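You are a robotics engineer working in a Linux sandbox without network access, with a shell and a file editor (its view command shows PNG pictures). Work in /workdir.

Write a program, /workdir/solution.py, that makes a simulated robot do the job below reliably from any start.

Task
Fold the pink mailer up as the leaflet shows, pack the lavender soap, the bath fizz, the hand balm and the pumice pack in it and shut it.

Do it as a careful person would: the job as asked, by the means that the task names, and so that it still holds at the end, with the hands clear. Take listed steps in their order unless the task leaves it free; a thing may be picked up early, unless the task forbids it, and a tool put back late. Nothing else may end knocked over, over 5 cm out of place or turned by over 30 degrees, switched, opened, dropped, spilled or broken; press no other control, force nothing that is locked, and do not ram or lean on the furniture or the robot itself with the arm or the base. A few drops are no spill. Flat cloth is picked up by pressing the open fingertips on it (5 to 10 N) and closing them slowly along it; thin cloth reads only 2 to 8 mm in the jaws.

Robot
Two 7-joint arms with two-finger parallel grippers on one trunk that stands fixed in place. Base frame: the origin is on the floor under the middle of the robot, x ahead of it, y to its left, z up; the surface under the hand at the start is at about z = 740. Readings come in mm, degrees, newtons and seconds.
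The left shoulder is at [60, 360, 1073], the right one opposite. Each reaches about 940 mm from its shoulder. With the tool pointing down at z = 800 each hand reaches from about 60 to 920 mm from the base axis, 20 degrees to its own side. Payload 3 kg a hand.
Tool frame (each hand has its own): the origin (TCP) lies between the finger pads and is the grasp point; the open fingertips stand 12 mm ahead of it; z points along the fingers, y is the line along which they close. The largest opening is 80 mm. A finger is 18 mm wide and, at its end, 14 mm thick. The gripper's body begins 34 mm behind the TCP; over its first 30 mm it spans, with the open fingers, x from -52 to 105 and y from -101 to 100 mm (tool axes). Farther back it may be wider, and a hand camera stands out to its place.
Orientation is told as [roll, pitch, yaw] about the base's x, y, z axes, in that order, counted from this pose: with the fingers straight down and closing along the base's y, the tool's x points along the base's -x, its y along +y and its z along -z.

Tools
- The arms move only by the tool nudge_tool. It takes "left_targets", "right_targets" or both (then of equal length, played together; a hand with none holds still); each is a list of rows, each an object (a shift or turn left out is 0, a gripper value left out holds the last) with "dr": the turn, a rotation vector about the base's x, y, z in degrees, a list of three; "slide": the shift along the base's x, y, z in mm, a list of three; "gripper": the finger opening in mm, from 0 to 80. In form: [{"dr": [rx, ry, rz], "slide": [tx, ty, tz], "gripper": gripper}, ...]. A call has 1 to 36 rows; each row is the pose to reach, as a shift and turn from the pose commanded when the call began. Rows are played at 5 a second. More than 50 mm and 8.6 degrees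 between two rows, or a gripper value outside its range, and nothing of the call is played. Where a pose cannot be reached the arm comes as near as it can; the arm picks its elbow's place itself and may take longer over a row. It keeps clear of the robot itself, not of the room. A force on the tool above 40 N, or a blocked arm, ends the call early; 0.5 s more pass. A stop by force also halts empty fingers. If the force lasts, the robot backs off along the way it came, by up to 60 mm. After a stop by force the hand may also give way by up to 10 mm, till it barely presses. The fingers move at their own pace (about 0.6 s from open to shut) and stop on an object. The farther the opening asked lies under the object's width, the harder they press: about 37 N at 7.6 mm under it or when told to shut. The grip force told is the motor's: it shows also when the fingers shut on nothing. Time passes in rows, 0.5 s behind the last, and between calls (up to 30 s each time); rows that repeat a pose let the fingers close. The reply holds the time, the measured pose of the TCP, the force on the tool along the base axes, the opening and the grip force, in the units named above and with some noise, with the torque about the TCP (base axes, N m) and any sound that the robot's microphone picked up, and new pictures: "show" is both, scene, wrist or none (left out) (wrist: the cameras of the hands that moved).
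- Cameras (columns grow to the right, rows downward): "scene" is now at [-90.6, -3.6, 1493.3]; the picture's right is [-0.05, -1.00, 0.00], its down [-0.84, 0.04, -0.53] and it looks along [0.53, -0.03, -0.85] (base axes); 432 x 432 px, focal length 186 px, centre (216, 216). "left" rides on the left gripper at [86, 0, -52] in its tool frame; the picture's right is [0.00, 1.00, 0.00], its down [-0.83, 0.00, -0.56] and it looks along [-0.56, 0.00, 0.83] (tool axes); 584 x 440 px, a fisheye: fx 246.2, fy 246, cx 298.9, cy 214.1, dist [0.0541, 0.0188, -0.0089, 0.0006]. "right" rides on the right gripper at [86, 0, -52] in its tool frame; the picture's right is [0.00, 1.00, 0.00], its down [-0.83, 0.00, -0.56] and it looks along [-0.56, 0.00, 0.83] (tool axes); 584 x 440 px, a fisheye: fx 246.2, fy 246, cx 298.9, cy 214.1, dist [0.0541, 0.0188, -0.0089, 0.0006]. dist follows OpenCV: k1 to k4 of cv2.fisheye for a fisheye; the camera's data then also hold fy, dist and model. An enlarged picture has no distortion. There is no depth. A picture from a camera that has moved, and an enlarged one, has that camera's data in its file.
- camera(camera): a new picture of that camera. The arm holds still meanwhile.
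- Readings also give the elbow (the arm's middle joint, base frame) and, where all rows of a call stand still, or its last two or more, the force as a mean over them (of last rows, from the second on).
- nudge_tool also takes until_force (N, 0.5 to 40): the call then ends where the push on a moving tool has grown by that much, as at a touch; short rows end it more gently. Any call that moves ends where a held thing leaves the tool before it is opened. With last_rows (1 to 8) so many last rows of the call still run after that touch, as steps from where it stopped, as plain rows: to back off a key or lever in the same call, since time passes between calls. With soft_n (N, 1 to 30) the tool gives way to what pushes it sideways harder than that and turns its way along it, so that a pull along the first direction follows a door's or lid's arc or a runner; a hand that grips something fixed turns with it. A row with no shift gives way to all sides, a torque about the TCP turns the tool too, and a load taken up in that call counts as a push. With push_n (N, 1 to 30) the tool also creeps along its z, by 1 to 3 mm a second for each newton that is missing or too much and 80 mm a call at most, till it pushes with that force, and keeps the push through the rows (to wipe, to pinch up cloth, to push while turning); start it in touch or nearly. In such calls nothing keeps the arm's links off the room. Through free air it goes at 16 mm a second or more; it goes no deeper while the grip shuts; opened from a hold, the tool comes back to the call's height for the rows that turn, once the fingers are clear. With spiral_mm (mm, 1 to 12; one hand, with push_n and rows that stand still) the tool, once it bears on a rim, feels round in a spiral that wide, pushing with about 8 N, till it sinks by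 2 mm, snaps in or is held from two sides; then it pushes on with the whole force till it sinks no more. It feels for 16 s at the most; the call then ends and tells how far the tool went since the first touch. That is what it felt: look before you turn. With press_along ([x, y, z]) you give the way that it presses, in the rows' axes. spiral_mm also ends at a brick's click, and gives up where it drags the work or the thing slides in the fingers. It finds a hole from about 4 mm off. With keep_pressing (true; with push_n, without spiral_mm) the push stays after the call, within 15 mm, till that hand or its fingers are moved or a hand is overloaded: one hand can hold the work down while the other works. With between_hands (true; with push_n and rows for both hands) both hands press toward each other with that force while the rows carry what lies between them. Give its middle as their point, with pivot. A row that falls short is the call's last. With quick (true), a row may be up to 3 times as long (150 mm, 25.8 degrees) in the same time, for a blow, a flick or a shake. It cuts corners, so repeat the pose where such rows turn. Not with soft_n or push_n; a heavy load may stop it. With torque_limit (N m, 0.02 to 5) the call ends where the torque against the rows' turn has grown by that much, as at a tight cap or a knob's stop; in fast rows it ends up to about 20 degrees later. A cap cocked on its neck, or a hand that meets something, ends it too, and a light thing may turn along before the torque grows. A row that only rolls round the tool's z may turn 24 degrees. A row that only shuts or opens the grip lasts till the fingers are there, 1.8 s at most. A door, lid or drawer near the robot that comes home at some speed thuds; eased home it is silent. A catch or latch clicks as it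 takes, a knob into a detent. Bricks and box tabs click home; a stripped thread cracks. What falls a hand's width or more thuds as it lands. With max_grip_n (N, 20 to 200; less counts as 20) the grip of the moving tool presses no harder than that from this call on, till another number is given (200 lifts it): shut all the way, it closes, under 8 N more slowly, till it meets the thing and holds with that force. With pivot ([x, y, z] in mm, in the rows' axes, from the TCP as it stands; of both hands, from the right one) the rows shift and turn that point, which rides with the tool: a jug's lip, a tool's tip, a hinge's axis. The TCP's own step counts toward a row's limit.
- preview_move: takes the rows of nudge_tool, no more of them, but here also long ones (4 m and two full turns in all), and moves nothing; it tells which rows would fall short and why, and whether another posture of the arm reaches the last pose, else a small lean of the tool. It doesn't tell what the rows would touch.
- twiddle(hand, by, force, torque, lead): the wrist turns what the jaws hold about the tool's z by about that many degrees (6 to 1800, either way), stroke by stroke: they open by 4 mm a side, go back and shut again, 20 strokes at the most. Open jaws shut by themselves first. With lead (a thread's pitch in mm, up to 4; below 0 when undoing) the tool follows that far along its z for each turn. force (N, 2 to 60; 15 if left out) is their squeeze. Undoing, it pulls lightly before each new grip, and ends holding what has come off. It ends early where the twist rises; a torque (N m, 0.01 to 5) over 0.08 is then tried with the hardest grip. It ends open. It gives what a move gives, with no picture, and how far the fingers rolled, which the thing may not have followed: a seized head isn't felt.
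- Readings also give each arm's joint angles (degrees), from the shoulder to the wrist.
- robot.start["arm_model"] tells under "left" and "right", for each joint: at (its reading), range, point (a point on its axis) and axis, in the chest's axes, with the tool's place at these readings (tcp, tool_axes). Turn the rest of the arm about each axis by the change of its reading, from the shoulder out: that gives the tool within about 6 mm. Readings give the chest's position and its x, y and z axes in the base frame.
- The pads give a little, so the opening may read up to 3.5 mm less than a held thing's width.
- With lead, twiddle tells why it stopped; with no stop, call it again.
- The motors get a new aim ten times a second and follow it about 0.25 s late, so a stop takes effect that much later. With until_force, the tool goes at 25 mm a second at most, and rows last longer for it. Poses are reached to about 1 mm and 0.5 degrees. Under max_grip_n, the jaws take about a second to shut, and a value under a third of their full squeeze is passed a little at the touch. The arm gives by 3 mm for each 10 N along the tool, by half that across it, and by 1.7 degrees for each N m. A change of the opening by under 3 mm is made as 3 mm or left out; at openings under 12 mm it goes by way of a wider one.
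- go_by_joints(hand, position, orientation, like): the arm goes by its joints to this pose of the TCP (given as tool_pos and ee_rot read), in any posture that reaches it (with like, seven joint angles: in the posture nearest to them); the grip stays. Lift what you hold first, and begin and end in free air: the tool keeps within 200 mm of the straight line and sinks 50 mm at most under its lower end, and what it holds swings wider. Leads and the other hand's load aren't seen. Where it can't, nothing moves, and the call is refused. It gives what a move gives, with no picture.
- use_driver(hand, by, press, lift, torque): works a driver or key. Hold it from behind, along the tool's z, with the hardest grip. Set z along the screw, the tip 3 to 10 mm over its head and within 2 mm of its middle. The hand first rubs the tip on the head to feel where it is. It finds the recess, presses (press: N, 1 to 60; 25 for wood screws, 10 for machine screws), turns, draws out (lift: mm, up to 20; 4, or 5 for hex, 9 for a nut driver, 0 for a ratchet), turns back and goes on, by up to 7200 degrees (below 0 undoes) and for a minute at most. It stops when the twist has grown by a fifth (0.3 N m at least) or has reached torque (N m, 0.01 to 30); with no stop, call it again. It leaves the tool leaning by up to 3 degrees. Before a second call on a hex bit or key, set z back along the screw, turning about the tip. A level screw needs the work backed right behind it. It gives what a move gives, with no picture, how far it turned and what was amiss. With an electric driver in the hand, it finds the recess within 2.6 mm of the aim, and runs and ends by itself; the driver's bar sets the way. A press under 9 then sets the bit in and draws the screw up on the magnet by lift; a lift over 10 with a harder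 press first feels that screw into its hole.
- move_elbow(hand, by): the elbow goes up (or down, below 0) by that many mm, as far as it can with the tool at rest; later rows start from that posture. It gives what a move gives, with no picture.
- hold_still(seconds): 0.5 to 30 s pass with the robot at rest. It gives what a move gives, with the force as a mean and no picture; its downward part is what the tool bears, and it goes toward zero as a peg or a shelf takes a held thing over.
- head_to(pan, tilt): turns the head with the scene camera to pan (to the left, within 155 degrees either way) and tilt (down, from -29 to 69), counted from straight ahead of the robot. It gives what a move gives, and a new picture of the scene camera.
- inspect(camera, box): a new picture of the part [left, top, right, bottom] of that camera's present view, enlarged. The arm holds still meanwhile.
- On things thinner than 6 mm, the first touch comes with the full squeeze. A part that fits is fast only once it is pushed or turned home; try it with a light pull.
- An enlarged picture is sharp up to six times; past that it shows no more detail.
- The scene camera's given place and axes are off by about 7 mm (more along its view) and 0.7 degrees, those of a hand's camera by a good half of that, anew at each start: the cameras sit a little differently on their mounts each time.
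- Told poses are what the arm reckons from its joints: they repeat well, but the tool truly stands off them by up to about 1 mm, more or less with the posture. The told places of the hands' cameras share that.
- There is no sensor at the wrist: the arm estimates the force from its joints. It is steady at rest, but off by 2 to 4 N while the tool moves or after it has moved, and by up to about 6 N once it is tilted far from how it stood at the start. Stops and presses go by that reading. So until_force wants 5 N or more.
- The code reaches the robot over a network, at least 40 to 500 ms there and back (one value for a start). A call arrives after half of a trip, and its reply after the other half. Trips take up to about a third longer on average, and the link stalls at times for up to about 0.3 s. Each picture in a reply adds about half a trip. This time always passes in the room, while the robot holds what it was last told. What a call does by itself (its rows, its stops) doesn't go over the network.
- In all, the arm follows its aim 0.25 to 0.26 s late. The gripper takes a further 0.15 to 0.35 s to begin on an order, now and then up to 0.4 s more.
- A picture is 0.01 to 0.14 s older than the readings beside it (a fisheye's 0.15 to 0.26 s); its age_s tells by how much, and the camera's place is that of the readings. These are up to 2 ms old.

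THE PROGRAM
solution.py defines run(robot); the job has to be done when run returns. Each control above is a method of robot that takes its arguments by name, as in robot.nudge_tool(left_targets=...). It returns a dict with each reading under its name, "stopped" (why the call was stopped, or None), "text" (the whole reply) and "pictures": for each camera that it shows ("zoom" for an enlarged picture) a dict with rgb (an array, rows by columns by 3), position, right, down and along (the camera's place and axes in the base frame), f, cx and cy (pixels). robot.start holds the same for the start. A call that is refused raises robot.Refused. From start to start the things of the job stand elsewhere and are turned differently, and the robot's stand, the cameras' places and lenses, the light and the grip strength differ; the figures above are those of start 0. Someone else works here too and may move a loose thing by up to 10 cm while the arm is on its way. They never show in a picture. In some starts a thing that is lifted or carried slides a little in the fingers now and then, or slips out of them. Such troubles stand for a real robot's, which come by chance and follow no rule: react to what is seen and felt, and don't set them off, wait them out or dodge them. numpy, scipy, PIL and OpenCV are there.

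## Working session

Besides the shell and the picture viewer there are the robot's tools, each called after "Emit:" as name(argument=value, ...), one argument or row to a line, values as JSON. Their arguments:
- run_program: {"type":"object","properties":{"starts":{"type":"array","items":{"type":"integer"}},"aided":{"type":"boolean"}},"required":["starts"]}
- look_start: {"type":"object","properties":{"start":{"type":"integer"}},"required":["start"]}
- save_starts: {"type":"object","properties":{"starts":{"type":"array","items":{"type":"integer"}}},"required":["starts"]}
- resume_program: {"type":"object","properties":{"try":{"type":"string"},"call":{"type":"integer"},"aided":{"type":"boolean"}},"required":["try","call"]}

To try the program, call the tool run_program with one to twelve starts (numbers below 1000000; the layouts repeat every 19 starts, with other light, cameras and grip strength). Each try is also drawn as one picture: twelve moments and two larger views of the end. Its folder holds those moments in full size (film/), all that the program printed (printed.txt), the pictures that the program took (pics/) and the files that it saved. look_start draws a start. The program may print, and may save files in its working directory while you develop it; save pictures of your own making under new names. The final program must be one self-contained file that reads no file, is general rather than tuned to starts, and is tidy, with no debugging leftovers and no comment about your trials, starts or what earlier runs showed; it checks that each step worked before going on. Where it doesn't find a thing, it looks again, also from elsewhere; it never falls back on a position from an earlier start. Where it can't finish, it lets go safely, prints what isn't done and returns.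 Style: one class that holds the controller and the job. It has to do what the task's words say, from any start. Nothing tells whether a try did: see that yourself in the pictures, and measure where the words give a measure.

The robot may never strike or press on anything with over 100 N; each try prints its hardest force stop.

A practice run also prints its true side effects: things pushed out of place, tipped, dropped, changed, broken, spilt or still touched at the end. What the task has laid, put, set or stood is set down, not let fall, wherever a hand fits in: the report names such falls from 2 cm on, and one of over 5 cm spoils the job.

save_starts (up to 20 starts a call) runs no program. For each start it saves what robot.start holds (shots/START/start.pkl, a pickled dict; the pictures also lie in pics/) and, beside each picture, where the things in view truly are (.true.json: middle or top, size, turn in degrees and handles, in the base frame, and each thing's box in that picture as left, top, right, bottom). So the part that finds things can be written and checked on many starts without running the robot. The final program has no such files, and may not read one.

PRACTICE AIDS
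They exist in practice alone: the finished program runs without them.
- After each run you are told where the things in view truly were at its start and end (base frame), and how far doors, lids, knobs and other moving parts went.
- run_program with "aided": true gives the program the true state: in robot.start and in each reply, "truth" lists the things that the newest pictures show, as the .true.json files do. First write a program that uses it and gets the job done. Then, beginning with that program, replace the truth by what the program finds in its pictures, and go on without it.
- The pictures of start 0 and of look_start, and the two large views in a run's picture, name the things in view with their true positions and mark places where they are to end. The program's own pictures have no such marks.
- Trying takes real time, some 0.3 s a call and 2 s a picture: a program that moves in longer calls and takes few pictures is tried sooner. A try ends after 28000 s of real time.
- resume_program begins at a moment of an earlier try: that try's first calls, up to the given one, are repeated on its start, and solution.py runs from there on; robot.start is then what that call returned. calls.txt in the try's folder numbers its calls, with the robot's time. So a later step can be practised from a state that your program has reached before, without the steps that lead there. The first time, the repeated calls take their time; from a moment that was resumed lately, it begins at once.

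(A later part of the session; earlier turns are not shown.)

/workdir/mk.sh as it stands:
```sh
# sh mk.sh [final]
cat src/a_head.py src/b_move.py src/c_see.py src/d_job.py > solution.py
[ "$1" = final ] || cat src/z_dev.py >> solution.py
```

```bash
cd /workdir; cat src/b_move.py src/c_see.py
```

```text
class MailerPacker:
    def __init__(self, robot):
        self.robot, self.reply, self.clicks = robot, robot.start, 0
        self.aim = {hand: self.pose(hand) for hand in SIDE}
        self.mounts = {camera: np.zeros(7) for camera in MOUNT_DOUBT}
        self.trust = np.diag(1 / np.ravel(list(MOUNT_DOUBT.values())) ** 2)
        self.beige, self.gifts, self.picked_at = {}, {}, {}
        self.place, self.folds, self.doubt = np.zeros(3), {}, {}
        self.mirror(1)

    # Moving

    def pose(self, hand):
        rotation = Rotation.from_euler('xyz', self.reply[hand + '_ee_rot'], degrees=True)
        return frame(self.reply[hand + '_tool_pos'], rotation.as_matrix() @ DOWN)

    def play(self, paths, step=45, **options):
        """Moves hands through their poses together; a pose may be paired with a finger opening.

        Returns whether a touch that was asked for ended the move. Any other stop is an error.
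        """
        rows = {hand: [(self.aim[hand], None)] for hand in paths}
        for stations in zip(*paths.values()):
            goals = {hand: goal if isinstance(goal, tuple) else (goal, rows[hand][-1][1])
                     for hand, goal in zip(paths, stations)}
            count = max(rows_needed(rows[hand][-1][0], goal, hand, step) for hand, (goal, _) in goals.items())
            for hand, (goal, opening) in goals.items():
                rows[hand] += [(pose, opening) for pose in blend(rows[hand][-1][0], goal, hand, count)]
        for first in range(1, max(map(len, rows.values())), 36):
            if self.send({hand: rows[hand][first:first + 36] for hand in rows}, options):
                return True
        return False

    def send(self, rows, options):
        targets = {hand + '_targets': [] for hand in rows}
        for hand in rows:
            for pose, opening in rows[hand]:
                slide, dr = np.round(difference(self.aim[hand], pose), 3).tolist()
                targets[hand + '_targets'].append(
                    dict(slide=slide, dr=dr, **({} if opening is None else {'gripper': float(opening)})))
        self.reply = self.robot.nudge_tool(**targets, **options)
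        text = self.reply['text']
        self.clicks += text.count('click')
        if self.reply['stopped'] or 'commanded pose' in text:
            self.aim = {hand: self.pose(hand) for hand in SIDE}
            need('as was asked' in text, self.reply['stopped'] or 'a move ended early')
            return True
        short = [hand for hand in rows if hand + ' hand out of reach' in text]
        self.aim.update({hand: self.pose(hand) if hand in short else rows[hand][-1][0] for hand in rows})
        for hand in short:
            miss = np.linalg.norm(difference(self.aim[hand], rows[hand][-1][0]), axis=1)
            need(miss.max() < 8, f'the {hand} hand could not reach its pose')
        return False

    def mirror(self, sign):
        """Sets which hand holds the mailer from its -X end, and which one works on its +X end."""
        self.sign, self.end = sign, '+' if sign > 0 else '-'
        self.holder, self.worker = list(SIDE)[::sign]

    def mirrored(self, pose):
        return pose if self.sign > 0 else MIRROR_X @ pose @ MIRROR_Y

    def local(self, pose):
        return self.mirrored(np.linalg.inv(on_table(*self.place)) @ pose)

    def together(self, paths, **options):
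        """As play, for poses in the mailer's frame."""
        def placed(pose):
            if isinstance(pose, tuple):
                return placed(pose[0]), pose[1]
            return on_table(*self.place) @ self.mirrored(pose)
        return self.play({hand: [placed(pose) for pose in path] for hand, path in paths.items()}, **options)

    def slip(self, by):
        """Notes that the mailer has been pushed this far toward its lid."""
        self.place = self.place + by * np.array([-sin(self.place[2]), cos(self.place[2]), 0])

    def move(self, hand, *poses, **options):
        return self.together({hand: poses}, **options)

    def rise(self, hand, by, **options):
        return self.play({hand: [frame(by * UP) @ self.aim[hand]]}, **options)

    def grip(self, hand, opening, force=200):
        self.play({hand: [(self.aim[hand], opening)]}, max_grip_n=force)
        return self.reply[hand + '_width']

    def pinch(self, hand, what):
        need(1 < self.grip(hand, 0) < 7, f'the {what} is not between the fingers')

    def tip_height(self, hand):
        return moved(self.pose(hand), (0, 0, 12))[2] - TABLE

    def touch(self, hand):
        """Lowers the hand till it touches, and returns its fingertips' height there."""
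        for _ in range(3):
            touched = self.rise(hand, -6 - self.tip_height(hand), step=1.5, until_force=6)
            if self.tip_height(hand) < 9:
                break
        need(touched, 'the table was not felt')
        return self.tip_height(hand)

    def wait(self, seconds):
        self.reply = self.robot.hold_still(seconds=seconds)

    def stand(self, lookout, hands=SIDE):
        x, y, height, inward = lookout
        self.play({hand: [upright(x, y * SIDE[hand], height, -inward * SIDE[hand])] for hand in hands})

    def home(self, *hands):
        """Brings the hands home, and an elbow that has wandered off back to its usual place."""
        self.stand(LOOKOUTS[0], hands or SIDE)
        for hand in hands or SIDE:
            if abs(self.reply[hand + '_joint angles'][2]) > 30:
                self.reply = self.robot.go_by_joints(hand=hand, position=self.aim[hand][:3, 3].tolist(),
                                                     orientation=[0, 0, 0], like=HOME_POSTURE)

    def let_go(self):
        """Puts back a gift that is still held, draws the opened hands back, and takes them up and home."""
        for hand in (self.worker, self.holder):
            for _ in range(2):
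                try:
                    place = self.picked_at.pop(hand, None)
                    if place and self.reply[hand + '_width'] > 20:
                        self.rise(hand, 80 - self.tip_height(hand))
                        self.play({hand: [upright(*place[:2], height, place[2]) for height in (80, 20, 7)]})
                    if self.tip_height(hand) < 230:
                        self.grip(hand, min(self.reply[hand + '_width'] + 16, 80))
                        self.play({hand: [self.aim[hand] @ frame((0, 0, -55))]}, step=15)
                        self.play({hand: [frame((0, 25 * SIDE[hand], 240 - self.tip_height(hand))) @ self.aim[hand]]})
                    self.home(hand)
                    break
                except (RuntimeError, self.robot.Refused):
                    continue

    # Seeing

    def view(self, camera, picture):
        """A picture with its colours taken against the table's, and a map of how pink each pixel is."""
        view = dict(picture, camera=camera, error=self.mounts[camera],
                    axes=np.array([picture[k] for k in ('right', 'down', 'along')]))
        view['colour'] = chroma(cv2.GaussianBlur(picture['rgb'], (0, 0), .6))
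        if camera not in self.beige:
            table = sample(view['colour'], project(view, plane(np.arange(430, 650, 4), np.arange(-520, 520, 4))), 9)
            table = table[table[..., 2] < 9]
            table = table[table[:, 1] < np.percentile(table[:, 1], 20) + .06]
            self.beige[camera] = np.median(table, 0)
        view['colour'] -= self.beige[camera]
        red, blue = view['colour'][..., 0], view['colour'][..., 1]
        view['pink'] = np.clip(red / .17, 0, 1) * np.clip((blue + .12) / .08, 0, 1) * np.clip((.5 - blue) / .1, 0, 1)
        return view

    def snap(self, camera):
        return self.view(camera, self.robot.camera(camera=camera)['pictures'][camera])

    def zoom(self, points, margin=9):
        """The scene camera's enlarged view of these points."""
        pixels, size = project(self.scene, points), len(self.scene['rgb'])
        half = min(np.ptp(pixels, axis=0).max() / 2 + margin, size / 2)
        centre = np.clip((pixels.min(0) + pixels.max(0)) / 2, half, size - half)
        box = [int(v) for v in (*(centre - half), *(centre + half))]
        return self.view('scene', self.robot.inspect(camera='scene', box=box)['pictures']['zoom'])

    def edges(self, view, frames, which=slice(None)):
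        """The card's edges that this view should show as a step from pink to something else."""
        eye, M = eye_of(view), frames[EDGE_PANEL[which]]
        points = np.einsum('nij,nj->ni', M[:, :3, :3], EDGE_POINT[which]) + M[:, :3, 3]
        way, face = np.einsum('nij,nj->ni', M[:, :3, :3], EDGE_WAY[which]), M[:, :3, 2]
        out, sight = np.cross(way, face), unit(eye - points)
        facing, edge_on = (face * sight).sum(1), (out * sight).sum(1)
        points = points + HALF * np.sign(facing)[:, None] * face
        across = unit(np.cross(way, sight)) * np.sign(facing)[:, None]
        hidden, beyond = first_hit(frames, eye, np.r_[points, points + 5 * across]).reshape(2, -1)
        cut_face = EDGE_CUT[which] & (edge_on > .3) & (beyond > -3)
        points += HALF * (~EDGE_CUT[which])[:, None] * out
        pixels = project(view, points)
        slope = np.stack([project(view, points + axis) - pixels for axis in np.eye(3)], -1)
        along = unit(np.einsum('nij,nj->ni', slope, way))
        normal = along[:, ::-1] * [1, -1]
        size = (np.einsum('nij,nj->ni', slope, across) * normal).sum(1)
        normal *= np.sign(size)[:, None]
        pixels += view['error'][6] * normal
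        centre = (view['cx'], view['cy'])
        framed = (pixels > 4).all(1) & (pixels < np.array(view['pink'].shape[::-1]) - 5).all(1)
        if view['camera'] != 'scene':
            framed &= (np.linalg.norm(pixels - centre, axis=1) < 285) & (pixels[:, 1] < 370)
        keep = framed & (hidden > -2) & (np.abs(facing) > .2) & (cut_face | np.isinf(beyond))
        return dict(panel=EDGE_PANEL[which][keep], points=points[keep], pixels=pixels[keep], along=along[keep],
                    normal=normal[keep], size=np.abs(size[keep]), rate=np.einsum('ni,nij->nj', normal, slope)[keep])

    def steps(self, view, edges, reach):
        """How sharply the pink ends at each whole pixel within reach across each edge."""
        offsets = (np.arange(-reach - 2, reach + 3)[:, None, None] * edges['normal'][:, None, None]
                   + np.array([-2, 0, 2])[:, None] * edges['along'][:, None, None])
        if not len(offsets):
            return np.zeros((0, 2 * reach + 1))
        pink = sample(view['pink'], edges['pixels'][:, None, None] + offsets, np.nan).mean(2)
        return np.nan_to_num(np.clip(pink[:, 1:-3] - pink[:, 3:-1] + .3 * (pink[:, :-4] - pink[:, 4:]), 0, None))

    def place_rates(self, edges):
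        """Pixels that each edge moves across itself for a unit of the mailer's x, y and yaw."""
        arm = edges['points'][:, :2] - self.place[:2]
        rate = edges['rate']
        return np.c_[rate[:, :2], np.radians(rate[:, 1] * arm[:, 0] - rate[:, 0] * arm[:, 1])]

    def hunt(self, view):
        """Finds the mailer anywhere on the table by its pink outline in the scene camera."""
        xs, ys, eye = np.arange(60, 1000, 4.), np.arange(-640, 640, 4.), eye_of(view)
        pink = np.nan_to_num(sample(view['pink'], project(view, plane(xs, ys)), np.nan), nan=.4) - .4
        best = -np.inf
        for yaw in range(-180, 180, 4):
            shadow = np.zeros((241, 241), np.uint8)
            for M, (_, outline, _) in zip(unfold((*self.place[:2], yaw), self.folds), PANELS.values()):
                corners = moved(M, outline) - eye
                corners = eye[:2] + corners[:, :2] * (TABLE - eye[2]) / corners[:, 2:] - self.place[:2]
                cv2.fillConvexPoly(shadow, np.round(corners[:, ::-1] / 4 + 120).astype(np.int32), 1)
            score = cv2.filter2D(pink, -1, shadow.astype(np.float32), borderType=cv2.BORDER_CONSTANT)
            if score.max() > best:
                row, column = np.unravel_index(score.argmax(), score.shape)
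                best, found = score.max(), np.array([xs[row], ys[column], yaw])
        self.place = found

    def slide(self, views, reach):
        """Shifts and turns the mailer's place, within reach, to where its surer edges fit best."""
        frames = unfold(self.place, self.folds)
        unsure = [k for name, doubt in self.doubt.items() if doubt > 8 for k in carried_by(name)]
        span = np.linspace(-1, 1, 15)
        grid = np.stack(np.meshgrid(span, span, span / 3), -1).reshape(-1, 3) * reach
        score = -.01 * np.linalg.norm(grid * [1, 1, 3], axis=1)
        for view in views:
            edges = self.edges(view, frames, ~np.isin(EDGE_PANEL, unsure))
            pixels = int(3 * reach) + 4
            steps = maximum_filter1d(np.minimum(self.steps(view, edges, pixels), .8), int(reach / 8) * 2 + 3)
            steps = cv2.blur(steps, (3, 1)) if len(steps) else steps
            index = np.round(self.place_rates(edges) @ grid.T + pixels).astype(int)
            score += np.take_along_axis(steps, np.clip(index, 0, 2 * pixels), 1).sum(0)
        self.place = self.place + grid[score.argmax()]

    def swing(self, views, name, doubt):
        """Turns one hinge, within the doubt, to where the edges that it carries fit best."""
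        which = np.isin(EDGE_PANEL, carried_by(name))
        angles, scores = self.folds.get(name, 0) + np.linspace(-doubt, doubt, int(doubt / 2) * 2 + 1), []
        for angle in angles:
            frames = unfold(self.place, {**self.folds, name: angle})
            scores.append(sum((np.minimum(self.steps(view, self.edges(view, frames, which), 2).max(1), .8) - .15).sum()
                              for view in views))
        self.folds[name] = angles[np.argmax(scores)]

    def refine(self, views, learn):
        """Least squares on the place, the doubtful hinges and, with learn, the cameras' mounts."""
        names, count = list(self.doubt), 3 + len(self.doubt)
        prior = np.zeros((count + 21, count + 21))
        prior[:count, :count] = np.diag(1 / np.r_[30, 30, 10, list(self.doubt.values())] ** 2)
        prior[count:, count:] = self.trust if learn else np.eye(21) * 1e8
        change = np.zeros(count + 21)
        for reach in (12, 12, 8, 5, 3, 3, 3) if learn else (5, 4, 3, 3):
            frames, normal, pull, hits = unfold(self.place, self.folds), prior.copy(), -prior @ change, []
            for view in views:
                edges = self.edges(view, frames)
                steps, offsets = self.steps(view, edges, reach + 1), np.arange(-reach, reach + 1)
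                peak = (steps[:, 1:-1] * np.exp(-.5 * (offsets / reach) ** 2)).argmax(1)
                before, top, after = (steps[np.arange(len(peak)), peak + k] for k in range(3))
                gap = offsets[peak] + np.clip((after - before) / np.maximum(4 * top - 2 * (before + after), 1e-3), -.5, .5)
                rates = np.zeros((len(gap), count + 21))
                rates[:, :3] = self.place_rates(edges)
                for k, name in enumerate(names):
                    a, b = moved(frames[NAMES.index(name)], PANELS[name][1][:2])
                    speed = np.radians(np.cross(unit(b - a), edges['points'] - a))
                    rates[:, 3 + k] = (speed * edges['rate']).sum(1) * np.isin(edges['panel'], carried_by(name))
                first, ray = count + 7 * list(self.mounts).index(view['camera']), edges['points'] - eye_of(view)
                rates[:, first:first + 3] = -edges['rate'] @ view['axes'].T
                rates[:, first + 3:first + 6] = np.cross(ray, edges['rate']) @ view['axes'].T / 1000
                rates[:, first + 6] = 1
                spread = np.hypot(.6, .7 * edges['size'])
                weight = (top > .35) / (1 + (gap / (spread * max(reach / 3, 1))) ** 2) ** 2 / spread ** 2
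                mount = rates[:, first:first + 7] * WOBBLE[view['camera']]
                weighted = np.c_[rates, gap] * weight[:, None]
                weighted -= (mount * weight[:, None]) @ np.linalg.solve(np.eye(7) + mount.T @ (mount * weight[:, None]), mount.T @ weighted)
                normal += rates.T @ weighted[:, :-1]
                pull += rates.T @ weighted[:, -1]
                hits.append(np.c_[edges['panel'], (top > .35) & (np.abs(gap) < 1.7 * spread)])
            step = np.linalg.solve(normal, pull)
            change += step
            self.place = self.place + step[:3]
            self.folds.update({name: self.folds.get(name, 0) + step[3 + k] for k, name in enumerate(names)})
            for error, delta in zip(self.mounts.values(), step[count:].reshape(3, 7)):
                error += delta
        if learn:
            self.trust = np.linalg.inv(np.linalg.inv(normal)[count:, count:])
        self.hits = np.concatenate(hits)

    def fit(self, reach, least, learn):
        """Fits the card to fresh pictures. If too few of its edges show, all stays as it was."""
        before = self.place, dict(self.folds), self.trust, np.array(list(self.mounts.values()))
        corners = [moved(M, outline) for M, (_, outline, _) in zip(unfold(self.place, self.folds), PANELS.values())]
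        self.views = [self.zoom(np.concatenate(corners))] + [self.snap(hand) for hand in SIDE]
        self.slide(self.views, reach)
        for name, doubt in self.doubt.items():
            if doubt > 4:
                self.swing(self.views, name, doubt)
        self.refine(self.views, learn)
        if self.seen() > least:
            self.doubt = {name: min(doubt, 6) for name, doubt in self.doubt.items()}
            return True
        self.place, self.folds, self.trust, errors = before
        for error, old in zip(self.mounts.values(), errors):
            error[:] = old
        return False

    def seen(self, *names):
        """The share of these panels' expected edges (of all, with no name) that the last fit found."""
        hits = self.hits[np.isin(self.hits[:, 0], [NAMES.index(name) for name in names or NAMES]), 1]
        return hits.sum() / (len(hits) + 4)

    def expect(self, name, angle, doubt=0):
        """Notes where a hinge should now stand, and by how much the next look may correct that."""
        self.folds[name] = angle
        doubts = {**self.doubt, name: doubt}
        self.doubt = {name: doubts[name] for name in NAMES if doubts.get(name)}

    def look(self, learn=False):
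        """With the hands at home: finds the mailer near where it was, else anywhere, else from elsewhere."""
        if self.place.any() and self.fit(28, .55, learn):
            return
        for lookout in LOOKOUTS:
            self.stand(lookout)
            self.hunt(self.snap('scene'))
            if self.fit(20, .55, learn):
                return self.home()
        raise RuntimeError('the mailer is not to be seen')

    def glance(self, learn=False):
        """With the hands at work, and hiding part of it: corrects the mailer's place a little."""
        need(self.fit(14, .5 if learn else .25, learn), 'the mailer is not where it should be')

    def coloured(self, view, name):
        """Which pixels have this gift's colour."""
        _, _, hue, strength = GIFTS[name]
        along, across = np.moveaxis(view['colour'][..., :2] @ turn(UP, hue)[:2, :2], -1, 0)
        mask = ((along > strength) & (np.abs(across) < .4 * along)).astype(np.uint8)
        return cv2.morphologyEx(cv2.morphologyEx(mask, cv2.MORPH_CLOSE, np.ones((3, 3))), cv2.MORPH_OPEN, np.ones((2, 2)))

    def spot(self, views, name):
        """A gift's x, y and yaw on the table, from the view in which it best has its size; else None."""
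        length, width = GIFTS[name][:2]
        found = []
        for view in views:
            mask, eye = self.coloured(view, name), eye_of(view)
            for blob in sorted(cv2.findContours(mask, cv2.RETR_EXTERNAL, cv2.CHAIN_APPROX_NONE)[0], key=len)[-4:]:
                pixels = blob[:, 0].astype(float)
                rays = rays_of(view, pixels)
                whole = (pixels > 1).all() and (pixels < np.array(mask.shape[::-1]) - 2).all()
                if not whole or len(blob) < 20 or rays[:, 2].max() > -.15:
                    continue
                foot, top = (cv2.convexHull((eye + rays * (z - eye[2]) / rays[:, 2:])[:, :2].astype(np.float32))
                             for z in (TABLE, TABLE + GIFT_HEIGHT))
                area, both = cv2.intersectConvexConvex(foot, top)
                if area > .5 * length * width:
                    (x, y), (a, b), yaw = cv2.minAreaRect(both)
                    found.append((max(abs(max(a, b) - length), abs(min(a, b) - width)), x, y, yaw + 90 * (a < b)))
        return np.array(min(found)[1:]) if found and min(found)[0] < 12 else None

    def find_gifts(self, *names):
        for lookout in LOOKOUTS:
            self.stand(lookout)
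            views = [self.zoom(plane((380, 800), (40 * side, 540 * side)).reshape(-1, 3)) for side in SIDE.values()]
            views += [self.snap(hand) for hand in SIDE]
            for name in set(names) - set(self.gifts):
                found = self.spot(views, name)
                if found is not None:
                    self.gifts[name] = found
            if set(names) <= set(self.gifts):
                return self.home() if lookout != LOOKOUTS[0] else None
        raise RuntimeError(' and '.join(sorted(set(names) - set(self.gifts))) + ' not found')

    def survey(self):
        """Finds the table's near edge and the line on which the leaflet stands."""
        xs, ys = np.arange(150, 1050, 4.), np.arange(-600, 600, 4.)
        red, blue, light = np.moveaxis(sample(self.scene['colour'], project(self.scene, plane(xs, ys)), 9), -1, 0)
        table = (np.hypot(red, blue) < .09) & (light > -.45)
        white = (red < .06) & (blue > .07) & (blue < .35) & (light > -.25)
        self.edge = xs[np.argmax(np.convolve(table[:, 50:-50].mean(1) > .3, np.ones(8), 'valid') == 8)]
        likely, best = np.outer((xs > self.edge + 330) & (xs < self.edge + 680), np.abs(ys) < 250), -np.inf
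        for angle in range(-30, 31, 2):
            M = cv2.getRotationMatrix2D((150, 160), angle, 1)
            paper, wood, there = (cv2.blur(cv2.warpAffine(mask.astype(np.float32), M, mask.shape[::-1]), size)
                                  for mask, size in ((white, (101, 5)), (table, (101, 5)), (likely, (1, 1))))
            score = paper[5:] * (wood[:-5] + .5 - paper[:-5]) * there[5:]
            if score.max() > best:
                best, (row, column) = score.max(), np.unravel_index(score.argmax(), score.shape)
                ends = cv2.invertAffineTransform(M) @ [[column - 54, column + 54], [row + 2.5] * 2, [1, 1]]
                self.leaflet = np.c_[xs[0] + 4 * ends[1], ys[0] + 4 * ends[0]]

    def room(self, points):
        """How far these points stay clear of the leaflet."""
        a, b = self.leaflet
        way, offset = unit(b - a), np.asarray(points)[..., :2] - a
        ahead, along = offset @ (-way[1], way[0]), offset @ way
        aside = np.maximum(-along, along - np.linalg.norm(b - a))
        return np.where((ahead > 0) & (aside > 0), np.hypot(ahead, aside), np.maximum(ahead, aside))
```

```bash
cd /workdir; cat src/d_job.py
```

```text
    # The gifts

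    def best_grip(self, name, quarters=range(4)):
        """Of the ways to take a gift, the clearest of the leaflet and the other gifts: merit, yaw, width."""
        x, y, yaw = self.gifts[name]
        side, grips = 1 if y > 0 else -1, []
        for quarter in quarters:
            angle, width = wrap(yaw + 90 * quarter + 50 * side) - 50 * side, GIFTS[name][1 - quarter % 2]
            M = on_table(x, y, angle)
            body = moved(M, [(-115, 0, 0), (55, 0, 0), *itertools.product((-28, 28), (-103, 103), (0,))])
            fingers = moved(M, list(itertools.product((-9, 9), (-width / 2 - 26, width / 2 + 26), (0,))))
            gaps = [(np.abs(moved(np.linalg.inv(on_table(*place)), fingers)[:, :2]) - np.divide(GIFTS[other][:2], 2))
                    .max(1).min() for other, place in self.gifts.items() if other != name]
            if -170 < angle * side < 72:
                clearance = min(self.room(body).min(), 15) + 3 * min([3, *gaps])
                grips.append((clearance - abs(angle + 20 * side) / 40 - 14 * (quarter % 2), angle, width))
        return max(grips)

    def pick(self, name, quarters, offset=0):
        """Lifts a gift a little, held this far from its middle toward the camera; returns the hand and the width."""
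        hand = 'left' if self.gifts[name][1] > 0 else 'right'
        _, yaw, width = self.best_grip(name, quarters)
        x, y, lie = self.gifts.pop(name)
        self.play({hand: [(upright(min(x, 600), y, 130, yaw), min(width + 20, 80)), upright(x, y, 90, yaw)]})
        found = self.spot([self.snap(hand)], name)
        need(found is not None and np.linalg.norm(found[:2] - (x, y)) < 25, f'the {name} is no longer there')
        twist = wrap(2 * (found[2] - lie)) / 2
        need(abs(twist) < 15, f'the {name} has been turned')
        yaw += twist
        x, y = found[:2] - offset * np.array([cos(yaw), sin(yaw)])
        self.play({hand: [upright(x, y, 32, yaw)]})
        need(not self.play({hand: [upright(x, y, 7, yaw)]}, step=5, until_force=10), 'the fingers met something')
        need(abs(self.grip(hand, 0, force=20) - width) < 5, f'the {name} is not between the fingers')
        self.picked_at[hand] = x, y, yaw
        self.rise(hand, 28)
        return hand, width

    def release(self, hand, by):
        del self.picked_at[hand]
        self.grip(hand, min(self.reply[hand + '_width'] + by, 80))

    def clear_table(self):
        """Sets the gifts down well to the sides, out of the way of the card and the hands."""
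        self.find_gifts(*GIFTS)
        waiting = [name for name, (_, y, _) in self.gifts.items() if abs(y) < 400 or abs(y - self.place[1]) < 320]
        while waiting:
            name = max(waiting, key=lambda name: min(self.best_grip(name)[0], 18))
            waiting.remove(name)
            hand, width = self.pick(name, range(4))
            spots = [(x, 470 * SIDE[hand]) for x in (520, 615, 425, 710) if x > self.edge + 60]
            x, y = max(spots, key=lambda spot: min([92, *(np.linalg.norm(other[:2] - spot) for other in self.gifts.values())]))
            start, yaw = self.picked_at[hand], 0 if width == GIFTS[name][1] else -90 * SIDE[hand]
            self.play({hand: [upright(min(start[0], x + 50), (start[1] + y) / 2, 35, (start[2] + yaw) / 2),
                              *(upright(x, y, height, yaw) for height in (35, 15, 7))]})
            self.release(hand, 18)
            self.rise(hand, 83)
            self.gifts[name] = np.array([x, y, 0.])
        self.home()
        self.look(learn=True)

    def packed(self, name):
        """Whether the last look saw this gift inside the box."""
        inside = plane(np.arange(-85, 86, 3), np.arange(-45, 46, 3), GIFT_HEIGHT * (1 + SLOTS[name][1]))
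        inside = moved(on_table(*self.place), inside)
        area = max(sample(self.coloured(view, name), project(view, inside)).sum() * 9 for view in self.views)
        return area > .25 * GIFTS[name][0] * GIFTS[name][1]

    def pack(self, name):
        if name not in self.gifts:
            if self.packed(name):
                return
            self.find_gifts(name)
        hand, _ = self.pick(name, (0, 2), offset=9)
        self.mirror(SIDE[hand])
        x, height = SLOTS[name][0] * self.sign, (16, 29)[SLOTS[name][1]]
        self.move(hand, *map(pointing, [(-250, -25, 35), (-150, -22, 36), (-140, -20, 78), (x, -14, 78), (x, -5, height + 14)]))
        self.move(hand, pointing((x, -4, height)), step=5, until_force=8)
        self.release(hand, 7)
        self.move(hand, *map(pointing, [(x, -6, height + 15), (x, -20, 85), (-200, -25, 110)]))
        self.home(hand)
        self.look()
        need(self.packed(name), f'the {name} is not in the box')

    # The flat card

    def take_stock(self):
        self.home()
        self.scene = self.view('scene', self.robot.head_to(pan=0, tilt=52)['pictures']['scene'])
        self.survey()
        self.look(learn=True)
        self.stand(LOOKOUTS[1])
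        self.glance(learn=True)
        self.home()

    def route(self):
        """The mirror sign and the places by which the card gets before the robot, its lid to one side."""
        rim = np.array([(sign * x, y, 0) for sign in (1, -1) for x, y in (
            (224, 9), (221, 47), (160, 150), (143, 92), (137, 188), (84, 245), (66, 263), (20, 263),
            (143, -92), (118, -106), (50, -109))])
        best = -np.inf
        for sign, nearer, dx, dy, early in itertools.product(
                (1, -1), (0, 20, 40, 55), (0, -30, -60, -90, 30), (0, -60, 60), (0, -.3, .3, -.5)):
            spin = wrap(90 - 90 * sign - self.place[2])
            if abs(spin) > 125:
                continue
            goal = np.array([max(self.edge + 135, 455) - nearer, -70 * sign, self.place[2] + spin])
            middle = (self.place + goal) / 2 + (dx, dy, early * spin)
            path = np.r_[np.linspace(self.place, middle, 7), np.linspace(middle, goal, 7)[1:]]
            x, y, yaw = path[1:].T[..., None]
            xs, ys = x + cos(yaw) * rim[:, 0] - sin(yaw) * rim[:, 1], y + sin(yaw) * rim[:, 0] + cos(yaw) * rim[:, 1]
            clear = np.minimum(np.minimum(self.room(np.stack([xs, ys], -1)), xs - 160).min(1), 30)
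            support = min((x - 45 * sin(yaw) - self.edge).min(), 80)
            detour = abs(dx) + abs(dy) + 100 * abs(early) + nearer
            merit = clear.min() + clear.mean() + .5 * support - .15 * abs(spin) - .03 * detour
            if merit > best:
                best, chosen = merit, (sign, path)
        return chosen

    def lay_out(self):
        """Slides the card round with a fingertip in each of the notches beside the lid."""
        sign, path = self.route()
        way = 1 if sin(path[[0, -1], 2].mean()) > 0 else -1
        floor = dict.fromkeys(SIDE, 0)

        def notches(*stations):
            paths = {hand: [] for hand in SIDE}
            for hand, (place, height, gap) in itertools.product(SIDE, stations):
                M, end = on_table(*place), way * SIDE[hand]
                normals = np.array([[.502 * end, .865], [.839 * end, -.544]])
                tip = np.linalg.solve(normals, np.add((151.2, 30.3), gap) + np.abs(normals @ M[:2, :2].T) @ (9, 14))
                paths[hand].append((upright(*moved(M, (*tip, 0))[:2], floor[hand] + height), 0))
            return paths

        self.play(notches((path[0], 100, 8)))
        self.glance(learn=True)
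        path += np.linspace(self.place - path[0], 0, len(path))
        self.play(notches((path[0], 30, 8), (path[0], 7, 8)))
        for hand in SIDE:
            floor[hand] = min(self.touch(hand), 1.8)
            self.rise(hand, 1.5)
        self.play(notches((path[0], 1.3, 8), (path[0], 1.3, 1.5)), step=3)
        self.play(notches(*((place, 1.3, 1.5) for place in path[1:])), step=11)
        self.play(notches((path[-1], 1.5, 5), (path[-1], 20, 8), (path[-1], 60, 8)))
        self.place = path[-1]
        self.home()
        self.look(learn=True)
        self.mirror(sign)
        need((np.abs(self.place - path[-1]) < (25, 30, 8)).all(), 'the card did not follow the fingers')

    # The walls

    def prise_front(self):
        """Tips the base up by the card's front edge to get a finger under the front wall, and lays it down again."""
        def flank(y, z, tilt):
            return pointing((-28, y, z), (0, sin(tilt), -cos(tilt)), -X_AXIS, (0, 14, 12))

        def edge(angle, out=0):
            radius = np.interp(angle, (0, 25, 58), (156, 153, 143)) + out
            height = radius * sin(angle)
            return flank(51.6 - radius * cos(angle), floor + height, min(1.8 * height, 20 + .45 * height, 52))

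        def beneath(angle):
            return leaning(-28, 51.6 - 134 * cos(angle), 134 * sin(angle), min(55, 25 + .9 * angle))

        holder, worker = self.holder, self.worker
        self.together({holder: [(self.pressing(190, 170), 80)], worker: [(leaning(-28, -130, 170, 10), 0)]})
        self.glance(learn=not self.folds)
        self.expect('front', 45, 50)
        self.expect('back', 20, 25)
        self.together({holder: [self.pressing(70, 90), self.pressing(70, 14)],
                       worker: [flank(-140, 90, 3), flank(-118, 8, 0)]})
        floor = min(self.touch(worker), 1.8) - .1
        self.rise(worker, 1.5)
        self.touch(holder)
        self.rise(holder, -7)
        self.move(worker, flank(-114, floor + 1, 0), flank(-113, floor, 0), edge(0), edge(0), step=4)
        self.move(worker, *map(edge, np.r_[0:5.1:.5, 6:28.1:1.5, 31:59:3]), step=8)
        self.move(worker, *(edge(angle, .4 * (58 - angle)) for angle in range(53, 22, -5)), flank(-150, 70, 30))
        self.slip(5)
        self.move(worker, leaning(-28, -150, 70, 20), leaning(-28, -130, 27, 35), leaning(-28, -82, 27, 35))
        self.move(worker, *map(beneath, range(15, 56, 5)))
        self.move(worker, *map(beneath, range(50, 19, -5)))
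        self.move(holder, self.pressing(70, 14), self.pressing(70, 50), self.pressing(3, 60), step=10)
        self.slip(3)
        self.together({holder: [self.pressing(4, 20), self.pressing(5, -1)],
                       worker: [self.behind_front(50, 44), self.behind_front(45, 44)]}, step=4)
        self.slip(-2)

    @staticmethod
    def pressing(y, z):
        return leaning(-10, y, z, 26, -1, (0, 0, 12))

    @staticmethod
    def behind_front(angle, radius=47):
        return leaning(-28, -51.6 - radius * cos(angle) - HALF * sin(angle), HALF + radius * sin(angle) - HALF * cos(angle), 38)

    def pin_front(self):
        """Folds the front wall far over, and pins the card to the table by it."""
        self.move(self.worker, *map(self.behind_front, [*range(45, 136, 10), 139]), step=12)
        self.rise(self.worker, -22, step=2, until_force=14)
        need(self.tip_height(self.worker) > 18, 'the front wall did not come up')
        self.rise(self.worker, -8, step=3)
        self.move(self.holder, self.pressing(14, 20), self.pressing(60, 100), self.pressing(200, 130))
        self.slip(2)

    def raise_back(self):
        """Lifts the lid from beneath, and folds the back wall far over."""
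        def finger(y, z, tilt):
            return leaning(-15, y, z, tilt, -1)

        def behind(angle):
            radius, tilt = np.interp(angle, (85, 131), (49, 53)), np.interp(angle, (85, 131), (38, 36))
            return finger(51.6 + radius * cos(angle) + HALF * sin(angle), HALF + radius * sin(angle) - HALF * cos(angle), tilt)

        hand = self.holder
        self.expect('back', 50, 45)
        self.expect('lid', -5, 15)
        self.move(hand, (finger(300, 138, 30), 0), finger(295, 50, 38), finger(240, 50, 40))
        self.move(hand, finger(222, 96, 50), finger(190, 142, 56), finger(160, 170, 60), finger(124, 186, 62), step=15)
        self.move(hand, finger(100, 112, 52), finger(84, 58, 40), behind(85), step=15)
        self.move(hand, *map(behind, (92, 100, 108, 116, 122, 127, 131)))
        self.rise(hand, -22, step=2, until_force=14)
        self.rise(hand, -12, step=3)
        self.wait(5)
        self.move(hand, *map(behind, range(130, 69, -10)), finger(130, 70, 45), finger(220, 120, 30))

    def raise_walls(self):
        need(self.folds.get('back', 0) < 45, 'the back wall is in the way')
        self.prise_front()
        self.pin_front()
        self.raise_back()
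        self.move(self.worker, *map(self.behind_front, range(140, 69, -10)),
                  leaning(-28, -110, 100, 20), leaning(0, -210, 170, 10))
        self.slip(15)
        self.home()
        self.look()
        need(self.folds['front'] > 70 and self.folds['back'] > 65, 'the walls do not stand')

    def take_front(self):
        angle = min(self.folds['front'], 87)
        self.move(self.holder, (frame(-25 * Y_AXIS) @ on_front(250, angle, -110), 34),
                  frame(-15 * Y_AXIS) @ on_front(125, angle), on_front(70, angle), on_front(27, angle))
        self.pinch(self.holder, 'front wall')

    def turn_round(self):
        """Carries the mailer by its front wall to the middle of the table, its lid away from the robot."""
        behind, spin = self.room([(680, y) for y in (-110, 0, 110)]).min(), wrap(-90 - self.place[2])
        goal = np.array([min(max(470, self.edge + 90), 470 + behind), 0, self.place[2] + spin])
        self.take_front()
        stations = [(self.place, 47), (self.place + .7 * spin * UP, 47), (goal, 47), (goal, 34), (goal, 26)]
        self.play({self.holder: [on_table(*place) @ self.mirrored(on_front(height)) for place, height in stations]})
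        self.place = goal
        self.expect('front', 88, 6)
        self.expect('back', self.folds['back'], 10)
        self.glance()
        need((np.abs(self.place - goal) < (15, 15, 8)).all(), 'the mailer did not come along')

    # The sides

    def fold_front_ear(self):
        hand = self.worker
        self.expect('front ear' + self.end, 60, 50)
        self.move(hand, (one_finger(131, -80, 150), 80), one_finger(131, -80, 22))
        self.move(hand, *ear_sweep(-1, 22, 0, [*((angle, 36) for angle in range(0, 106, 15)),
                                               (120, 30), (135, 26), (150, 28), (160, 35), (166, 43)]), step=12)
        self.move(hand, *ear_sweep(-1, 22, 0, [(angle, 38) for angle in range(155, 70, -20)]),
                  one_finger(135, -25, 22), one_finger(150, -25, 100), step=25)

    def fold_back_ear(self):
        """Hooks the ear out from under the wing with the hand lying low, then folds it far over."""
        def low(x, y, z, gap):
            return pointing((x, y - gap / 2, z), (-cos(30), 0, -sin(30)), UP), gap

        hand = self.worker
        self.expect('back ear' + self.end, 60, 50)
        self.move(hand, low(200, 62, 70, 80), low(190, 62, 26, 80), low(130, 62, 26, 80))
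        self.move(hand, low(128, 42, 26, 80), low(120, 25, 26, 60), low(106, 19, 26, 44), low(92, 18, 26, 40), step=12)
        self.move(hand, low(135, 18, 26, 40), low(190, 18, 70, 40), one_finger(150, 10, 120, 10))
        self.move(hand, (one_finger(146, 18, 90, 20), 80), one_finger(146, 22, 26, 20))
        self.move(hand, *ear_sweep(1, 26, 20, [(55, 34), (75, 33), (90, 32), (105, 31), (120, 31), (135, 32), (150, 34)]), step=12)
        self.wait(3)
        self.move(hand, *ear_sweep(1, 26, 20, [(angle, 33) for angle in (130, 110, 90, 72)]),
                  one_finger(135, 18, 26, 20), one_finger(150, 10, 100, 20), step=25)
        self.glance()

    def take_lid(self):
        back, lid = self.folds['back'], self.folds['lid']
        self.move(self.holder, (on_front(190, x=-150), 56), *(on_lid(back, lid, out) for out in (70, 15, 0)))
        self.pinch(self.holder, 'lid')

    def free_lid(self):
        self.move(self.holder, on_lid(90, -1))
        self.grip(self.holder, 56)
        self.move(self.holder, on_lid(90, -1, 70), on_front(195, x=-190))

    def lift_side(self, pivot, tip):
        """Tips the mailer about its far end, so that a finger gets under the side flap, and raises that."""
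        holder, worker, held = self.holder, self.worker, self.local(self.aim[self.holder])

        def tipped(angle):
            return frame(.4 * angle * UP) @ about((-pivot, 0, 0), Y_AXIS, -angle) @ held

        self.together({holder: [tipped(tip)] * 2, worker: [at_side(250, 120, 45), at_side(240, 54, 45)]})
        self.move(worker, at_side(196, 54, 45))
        self.together({holder: [tipped(10), tipped(5), held],
                       worker: [at_side(196, 57, 45), at_side(190, 62, 45), at_side(178, 66, 42)]}, step=15)
        self.move(worker, at_side(149, 88, 25), at_side(116, 97, 8), at_side(100, 96, 0, 26), at_side(82, 92, 0, 50), step=14)
        self.move(worker, at_side(55, 76, 0, 50), at_side(55, 46, 0, 50, 0), step=14)

    def latch_side(self):
        """Rolls the inner wall down, pinches it to the outer one and presses till its tab clicks home."""
        def astride(x, z, gap=0):
            return pointing((x, -10, z)), gap

        hand, self.clicks = self.worker, 0
        self.move(hand, at_side(62, 31, 0, 40, 0), at_side(74, 22, 0, 27, 0), step=7)
        self.move(hand, astride(93, 15, 26), astride(93, 15.5, 10), astride(94, 16.5), *[astride(95, 17.5)] * 2,
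                  step=3, max_grip_n=200)
        for _ in range(4):
            self.move(hand, *[astride(95, 10)] * 2, step=2.5)
            self.move(hand, *[astride(95, 10, 16)] * 3)
            self.move(hand, *[astride(95, 9, 16)] * 2, step=2.5)
            if self.clicks and self.tip_height(hand) < 15.6:
                break
            self.move(hand, astride(95, 17, 16), astride(95, 17), astride(95, 17.5), *[astride(95, 18)] * 2, step=4)
        self.move(hand, astride(95, 17, 30), astride(95, 25, 30), astride(95, 75, 30), pointing((100, -25, 110)))
        for name in ('front ear', 'back ear', 'outer', 'top', 'inner'):
            self.expect(name + self.end, 90)

    def check_side(self):
        """A side that isn't latched springs open, and shows pink beyond the box's end."""
        self.expect('front', 88, 6)
        self.expect('back', 90, 6)
        self.expect('lid', -2, 8)
        self.home()
        self.look()
        beyond = moved(on_table(*self.place), plane(self.sign * np.arange(114, 126, 2), np.arange(-30, 10, 4), 20))
        need(sample(self.views[0]['pink'], project(self.views[0], beyond)).mean() < .3, 'the side has sprung open')

    def first_side(self):
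        if self.tip_height(self.holder) > 100:
            self.take_front()
        self.fold_front_ear()
        self.grip(self.holder, 40)
        self.move(self.holder, on_front(110))
        self.glance()
        self.take_lid()
        self.move(self.holder, on_lid(90, 5), on_lid(90, 5), on_lid(90, 5, down=3), on_lid(90, -4, down=3), step=15)
        self.expect('back', 90, 6)
        self.expect('lid', -3, 6)
        self.glance()
        self.fold_back_ear()
        self.lift_side(143, 15)
        self.move(self.holder, on_lid(90, 4), on_lid(90, 4, down=2))
        self.latch_side()
        self.free_lid()
        self.check_side()
        self.mirror(-self.sign)

    def second_side(self):
        self.take_front()
        self.glance()
        self.fold_front_ear()
        self.fold_back_ear()
        self.lift_side(100, 17)
        self.latch_side()
        self.grip(self.holder, 30)
        self.move(self.holder, on_front(120))
        self.check_side()

    # The lid

    def squeeze_wing(self, opening):
        """Sweeps a wing round with the rear finger, and squeezes it against the lid."""
        hand, squeezing = self.worker, about((86.9, 51.6, 0), UP, 4) @ on_wing(58, 51.6)
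        self.expect('wing' + self.end, 65, 60)
        self.move(hand, (on_wing(200, 107.6, 150), 44), on_wing(150, 107.6), on_wing(115, 107.6))
        self.move(hand, on_wing(115, 59.6), on_wing(104, 49.6), on_wing(88, 48.6), on_wing(58, 48.6), step=14)
        self.move(hand, (on_wing(58, 48.6), 24), (squeezing, opening), squeezing, squeezing)

    def free_wing(self):
        self.move(self.worker, (on_wing(58, 48.6), 44), *(on_wing(x, 46.6) for x in (60, 80, 104)),
                  on_wing(150, 46.6, 130), on_wing(190, 46.6, 190))

    def bend_tuck(self):
        def behind(angle):
            y, z = 51.6 - 42 * sin(angle) + HALF * cos(angle), 159.1 + 42 * cos(angle) + HALF * sin(angle)
            return pointing((-10, y + 9 * np.clip(5 * cos(angle), -1, 1), z))

        hand = self.holder
        self.expect('tuck', 40, 40)
        self.move(hand, (pointing((-150, 40, 250)), 0), pointing((-10, 85, 245)), pointing((-10, 75, 200)))
        self.move(hand, *map(behind, [*range(0, 106, 15), 112]), step=15)
        self.move(hand, *map(behind, (95, 75, 55)), pointing((-10, 25, 240)))

    def fold_flaps(self):
        """Creases the wings and the tuck; the first wing, kept in the grip, steadies the lid meanwhile."""
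        self.mirror(1)
        self.take_lid()
        self.move(self.holder, on_lid(90, 0))
        self.squeeze_wing(0)
        self.free_lid()
        self.mirror(-1)
        self.squeeze_wing(8)
        self.wait(2)
        self.free_wing()
        self.mirror(1)
        self.bend_tuck()
        self.free_wing()
        self.home()
        self.look()
        need(min(self.folds['wing+'], self.folds['wing-']) > 80 and self.folds['tuck'] > 35, 'the flaps have sprung back')

    def tuck_in(self):
        """Leads the lid down with one finger and curls the tuck in with the other; the second hand backs the box."""
        def curling(lid, tuck, tilt, gap, radius=30, lift=0):
            slope = lid + tuck
            y = 51.6 - 99.7 * sin(lid) - radius * sin(slope) + HALF * cos(slope)
            z = 59.2 + 99.7 * cos(lid) + radius * cos(slope) + HALF * sin(slope) + lift
            z += 14 * cos(slope) / sin(slope) if slope < 90 + tilt else 0
            return pointing((-30, y, z), (0, sin(tilt), -cos(tilt)), -X_AXIS, (0, -gap / 2, 12)), gap

        def backing(y, z=48, x=10, tilt=38):
            return leaning(x, y, z, tilt, -1, (-9, 0, 12)), 80

        hand, backer = self.holder, self.worker
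        self.expect('lid', 45, 50)
        self.expect('tuck', 65, 30)
        self.together({hand: [curling(-3, 54, 0, 60, 20, 50), curling(-3, 54, 0, 60, 20, 10)],
                       backer: [backing(70, 200, 260, 10), backing(75, 110, 230)]})
        self.move(hand, curling(-3, 54, 0, 60, 20), curling(5, 66, 0, 60, 24), curling(13, 76, 0, 60, 28), step=8)
        self.move(hand, curling(22, 85, 0, 56), curling(30, 92, 0, 50), step=8)
        self.move(hand, curling(38, 96, 8, 42), step=8)
        self.move(backer, backing(75, 52, 150), backing(70, 50), backing(58), backing(51), step=25)
        self.move(hand, curling(45, 104, 10, 40), curling(51, 115, 12, 38, 32), step=5)
        self.move(hand, curling(58, 115, 19, 38, 32), curling(62, 113, 23, 38, 32), step=5)
        self.move(hand, curling(68, 107, 29, 40, 29), step=5)
        self.move(backer, backing(70, 50), backing(85, 70, 200), step=25)

    def shut(self):
        def on_top(lid, tilt, down=0):
            y, z = 51.6 - 76 * sin(lid) + HALF * cos(lid), 59.2 + 76 * cos(lid) + HALF * sin(lid) - down
            return pointing((-30, y, z), (0, sin(tilt), -cos(tilt)), -X_AXIS, (0, 29, 12)), 58

        self.mirror(1)
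        hand = self.holder
        if self.folds['lid'] < 66:
            need(self.folds['lid'] < 20, 'the tuck is outside the box')
            self.tuck_in()
        else:
            self.move(hand, on_top(68, 28, -80))
        self.move(hand, on_top(68, 28), on_top(68, 28), on_top(74, 20), on_top(81, 10), on_top(87, 0), step=6, until_force=25)
        self.move(hand, on_top(90, 0, 8), step=2, until_force=20)
        self.wait(3)
        pressed_to = self.tip_height(hand)
        self.rise(hand, 60, step=10)
        self.home()
        self.expect('lid', 70, 25)
        self.look()
        need(pressed_to < 60.5 and self.folds['lid'] > 76, 'the lid is not down')

    # The whole job

    def insist(self, what, step):
        """Tries a step a few times. Each step starts and ends with the mailer freshly seen."""
        for attempt in range(4):
            try:
                if attempt and self.place.any():
                    self.look()
                step()
                return True
            except (RuntimeError, self.robot.Refused) as trouble:
                print(f'Could not {what}: {trouble}')
                self.let_go()
        return False

    def steps_of_job(self):
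        return [('find the mailer', self.take_stock),
                ('put the gifts aside', self.clear_table),
                ('lay the card out', self.lay_out),
                ('raise the front and back walls', self.raise_walls),
                ('turn the mailer round', self.turn_round),
                ('fold up the first side', self.first_side),
                ('fold up the second side', self.second_side),
                *((f'pack the {name}', partial(self.pack, name)) for name in GIFTS),
                ('crease the wings and the tuck', self.fold_flaps),
                ('shut the lid', self.shut)]

    def run(self):
        steps = self.steps_of_job()
        while steps and self.insist(*steps[0]):
            del steps[0]
        print('Not done: ' + '; '.join(what for what, _ in steps) if steps else 'The mailer is folded, packed and shut.')


def run(robot):
    MailerPacker(robot).run()
```

```bash
cd /workdir; cat src/z_dev.py
```

```text
# ---- development only ----
import pickle, sys, base64, time
TN={'front wall':'front','back wall':'back','lid':'lid','tuck flap':'tuck'}
for a_,b_ in (('left','-'),('right','+')):
    TN.update({a_+' outer wall':'outer'+b_,a_+' wall top':'top'+b_,a_+' inner wall':'inner'+b_,a_+' front ear':'front ear'+b_,a_+' back ear':'back ear'+b_,a_+' lid wing':'wing'+b_})
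SHORT={n:(''.join(w[0] for w in n.split())+n[-1] if ' ' in n else n[:2]+n[-1] if n[-1] in '+-' else n[:2]) for n in NAMES}
def true_state(t):
    folds={TN[k]:v['now'] for k,v in t.items() if k in TN}; m=t.get('pink mailer')
    if m is None: return None,folds
    c=np.array(m['centre'][:2],float); yaws=[]
    for n,a in (('front wall',0),('back wall',0),('lid',0),('left outer wall',90),('right outer wall',90)):
        if n in t: ax=t[n]['axis']; yaws.append((np.degrees(np.arctan2(ax[1],ax[0]))+a-m['yaw']+90)%180-90)
    yaw=m['yaw']+(np.clip(np.mean(yaws),-.5,.5) if yaws else 0); R=turn(UP,yaw)[:2,:2]; cs=[c]
    for n,p in {'back wall':(0,51.6),'front wall':(0,-51.6),'left outer wall':(-98.3,0),'right outer wall':(98.3,0)}.items():
        if n in t: cs.append(t[n]['pivot'][:2]-R@p)
    return np.array([*np.mean(cs,0),yaw]),folds
def ints(v): return '['+' '.join('%.0f'%x for x in v)+']'
class Proxy:
    def __init__(s,robot): s.r=robot; s.start=robot.start; s.Refused=robot.Refused; s.calls=0; s.truth={}; s.pics=[]; s.t=0; s.notes=[]
    def __getattr__(s,n):
        def call(**k):
            s.calls+=1; r=getattr(s.r,n)(**k); t={x['name'].replace('pink mailer ',''):x for x in r.get('truth',[])}
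            if n in('camera','inspect','head_to'): s.truth.update(t); s.pics+=[(k.get('camera','scene'),p) for p in r['pictures'].values()]
            else: s.truth=t; s.pics=[]; s.t=r.get('time',s.t)
            if n=='go_by_joints': log('  tidied',k['hand'],ints(r[k['hand']+'_joint angles']))
            return r
        return call
LOG=open('log.txt','w',buffering=1)
def log(*a): print(*a,file=LOG)
def both(*a): log(*a); sys.stdout.write(' '.join(map(str,a))+'\n')
def packed_pics(pics): return [(c,dict(p,rgb=cv2.imencode('.png',p['rgb'])[1])) for c,p in pics]
STATE=('mounts','trust','beige','gifts','place','folds','doubt','sign','edge','leaflet')
HELP=True; RESUME=None
class Dev(MailerPacker):
    n=0
    def where(s):
        f=sys._getframe(2)
        while f.f_code.co_name in('send','play','together','move','rise','grip','pinch','stand','fit','look','glance','touch','release','<lambda>'): f=f.f_back
        return '%s:%d'%(f.f_code.co_name,f.f_lineno)
    def state(s): return pickle.loads(pickle.dumps({k:getattr(s,k) for k in STATE if hasattr(s,k)}))
    def send(s,rows,options):
        try: return super().send(rows,options)
        finally:
            tp,tf=true_state(s.robot.truth); R=turn(UP,s.place[2]); out='%3d t%.0f %s'%(s.robot.calls,s.robot.t,s.where())
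            for h in rows:
                tip=moved(s.local(s.pose(h)),(0,0,12)); out+=' %s[%.0f %.0f %.1f] F%s w%.0f'%(h[0].upper(),*tip,ints(R.T@s.reply[h+'_wrist_force']*[s.sign,1,1]),s.reply[h+'_width'])
                q=s.reply[h+'_joint angles']
                if abs(q[2])>70: out+=' q3=%.0f'%q[2]
            if tp is not None:
                m=s.robot.truth['pink mailer']; out+=' box'+ints([*(R.T[:2,:2]@(tp-s.place)[:2]*[s.sign,1]),m['centre'][2]-741,wrap(tp[2]-s.place[2])*s.sign])
            out+=' '+' '.join('%s%.0f'%(SHORT[k]+'=',v) for k,v in tf.items() if abs(v)>2.5 and not(abs(v-90)<2.5 and k[-1] in'+-' and 'wing' not in k))
            note=[l for l in s.reply['text'].split('\n') if not l.startswith(('time','left_','right_','chest','head pan','left joints allow','right joints allow','stops so far'))]
            note=' | '.join(note); log(out,'TOUCH' if 'as was asked' in note else ('NOTE '+note[:260] if note else ''))
            if note and 'as was asked' not in note and note!='heard: click': log('    q',ints(s.reply['left_joint angles']),ints(s.reply['right_joint angles']))
    def fit(s,reach,least,learn):
        prior=s.state(); s.robot.pics=[]; t0=time.process_time(); ok=super().fit(reach,least,learn); tp,tf=true_state(s.robot.truth); s.n+=1; w=s.where()
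        pickle.dump(dict(prior=prior,args=(reach,least,learn),truth=s.robot.truth,pics=packed_pics(s.robot.pics),where=w),open('f%02d_%s.pkl'%(s.n,w.split(':')[0]),'wb'))
        out='# f%02d %s ok=%d seen %.2f n%d cpu%.1f at%s'%(s.n,w,ok,s.seen(),len(s.hits),time.process_time()-t0,ints(s.place)); bad=not ok
        if tp is not None:
            e=s.place-tp; e[2]=wrap(e[2]); out+=' err[%.1f %.1f %.1f]'%tuple(e); bad|=(np.abs(e)>((9,9,3) if learn else (5,5,3))).any()
        out+=' '+' '.join('%s=%.0f/%s(%.1f)'%(SHORT[k],s.folds[k],'%.0f'%tf[k] if k in tf else '?',s.seen(k)) for k in prior['doubt'])
        wrong=[k for k in prior['doubt'] if k in tf and abs(tf[k]-s.folds[k])>12 and 'ear' not in k]
        if HELP and tp is not None and (bad or wrong) and (ok or s.place.any()) and np.linalg.norm((tp-prior['place'])[:2])<reach*1.5:
            s.place=s.place-e; s.folds.update({k:tf[k] for k in prior['doubt'] if k in tf}); s.doubt={k:min(d,6) for k,d in s.doubt.items()}; ok=True; both(out,'HELPED')
        else: log(out)
        return ok
    def spot(s,views,name):
        g=super().spot(views,name); t=s.robot.truth.get(name)
        log('  spot',name,None if g is None else ints(g),'' if t is None else 'true'+ints([*t['centre'],t['yaw'],t.get('tilt',0)]))
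        return g
    def packed(s,name):
        ok=super().packed(name); t=s.robot.truth.get(name); tp,_=true_state(s.robot.truth)
        log('  packed',name,ok,'' if t is None or tp is None else ints([*moved(np.linalg.inv(on_table(*tp)),t['centre']),(t['yaw']-tp[2])%180-90,t.get('tilt',0)])); return ok
    def survey(s):
        super().survey(); log('edge',s.edge,'leaflet',ints(s.leaflet.ravel()))
    def route(s):
        r=super().route(); log('route',r[0],ints(r[1][0]),ints(r[1][6]),ints(r[1][-1])); return r
    def insist(s,what,step):
        k=[w for w,_ in MailerPacker.steps_of_job(s)].index(what); pickle.dump(dict(s.state(),step=k,call=s.robot.calls),open('s%02d.pkl'%k,'wb'))
        log('== %d %s call %d t=%.0f'%(k,what,s.robot.calls,s.robot.t))
        def logged():
            try: step()
            except Exception as e: log('!! FAILED',what,repr(e)); raise
        return super().insist(what,logged)
    def steps_of_job(s):
        steps=super().steps_of_job()
        if RESUME:
            st=pickle.loads(base64.b64decode(RESUME)); s.__dict__.update({k:st[k] for k in STATE}); s.mirror(s.sign); s.scene=s.snap('scene'); steps=steps[st['step']:]
        return steps[:LAST] if not RESUME else steps
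LAST=99
def run(robot):
    p=Proxy(robot); Dev(p).run(); log('== end call %d t=%.0f'%(p.calls,p.t)); print('t=%.0f'%p.t)
```

```bash
cd /workdir; sh mk.sh; python3 -c "import ast;ast.parse(open('solution.py').read())"
```

```text
(no output)
```

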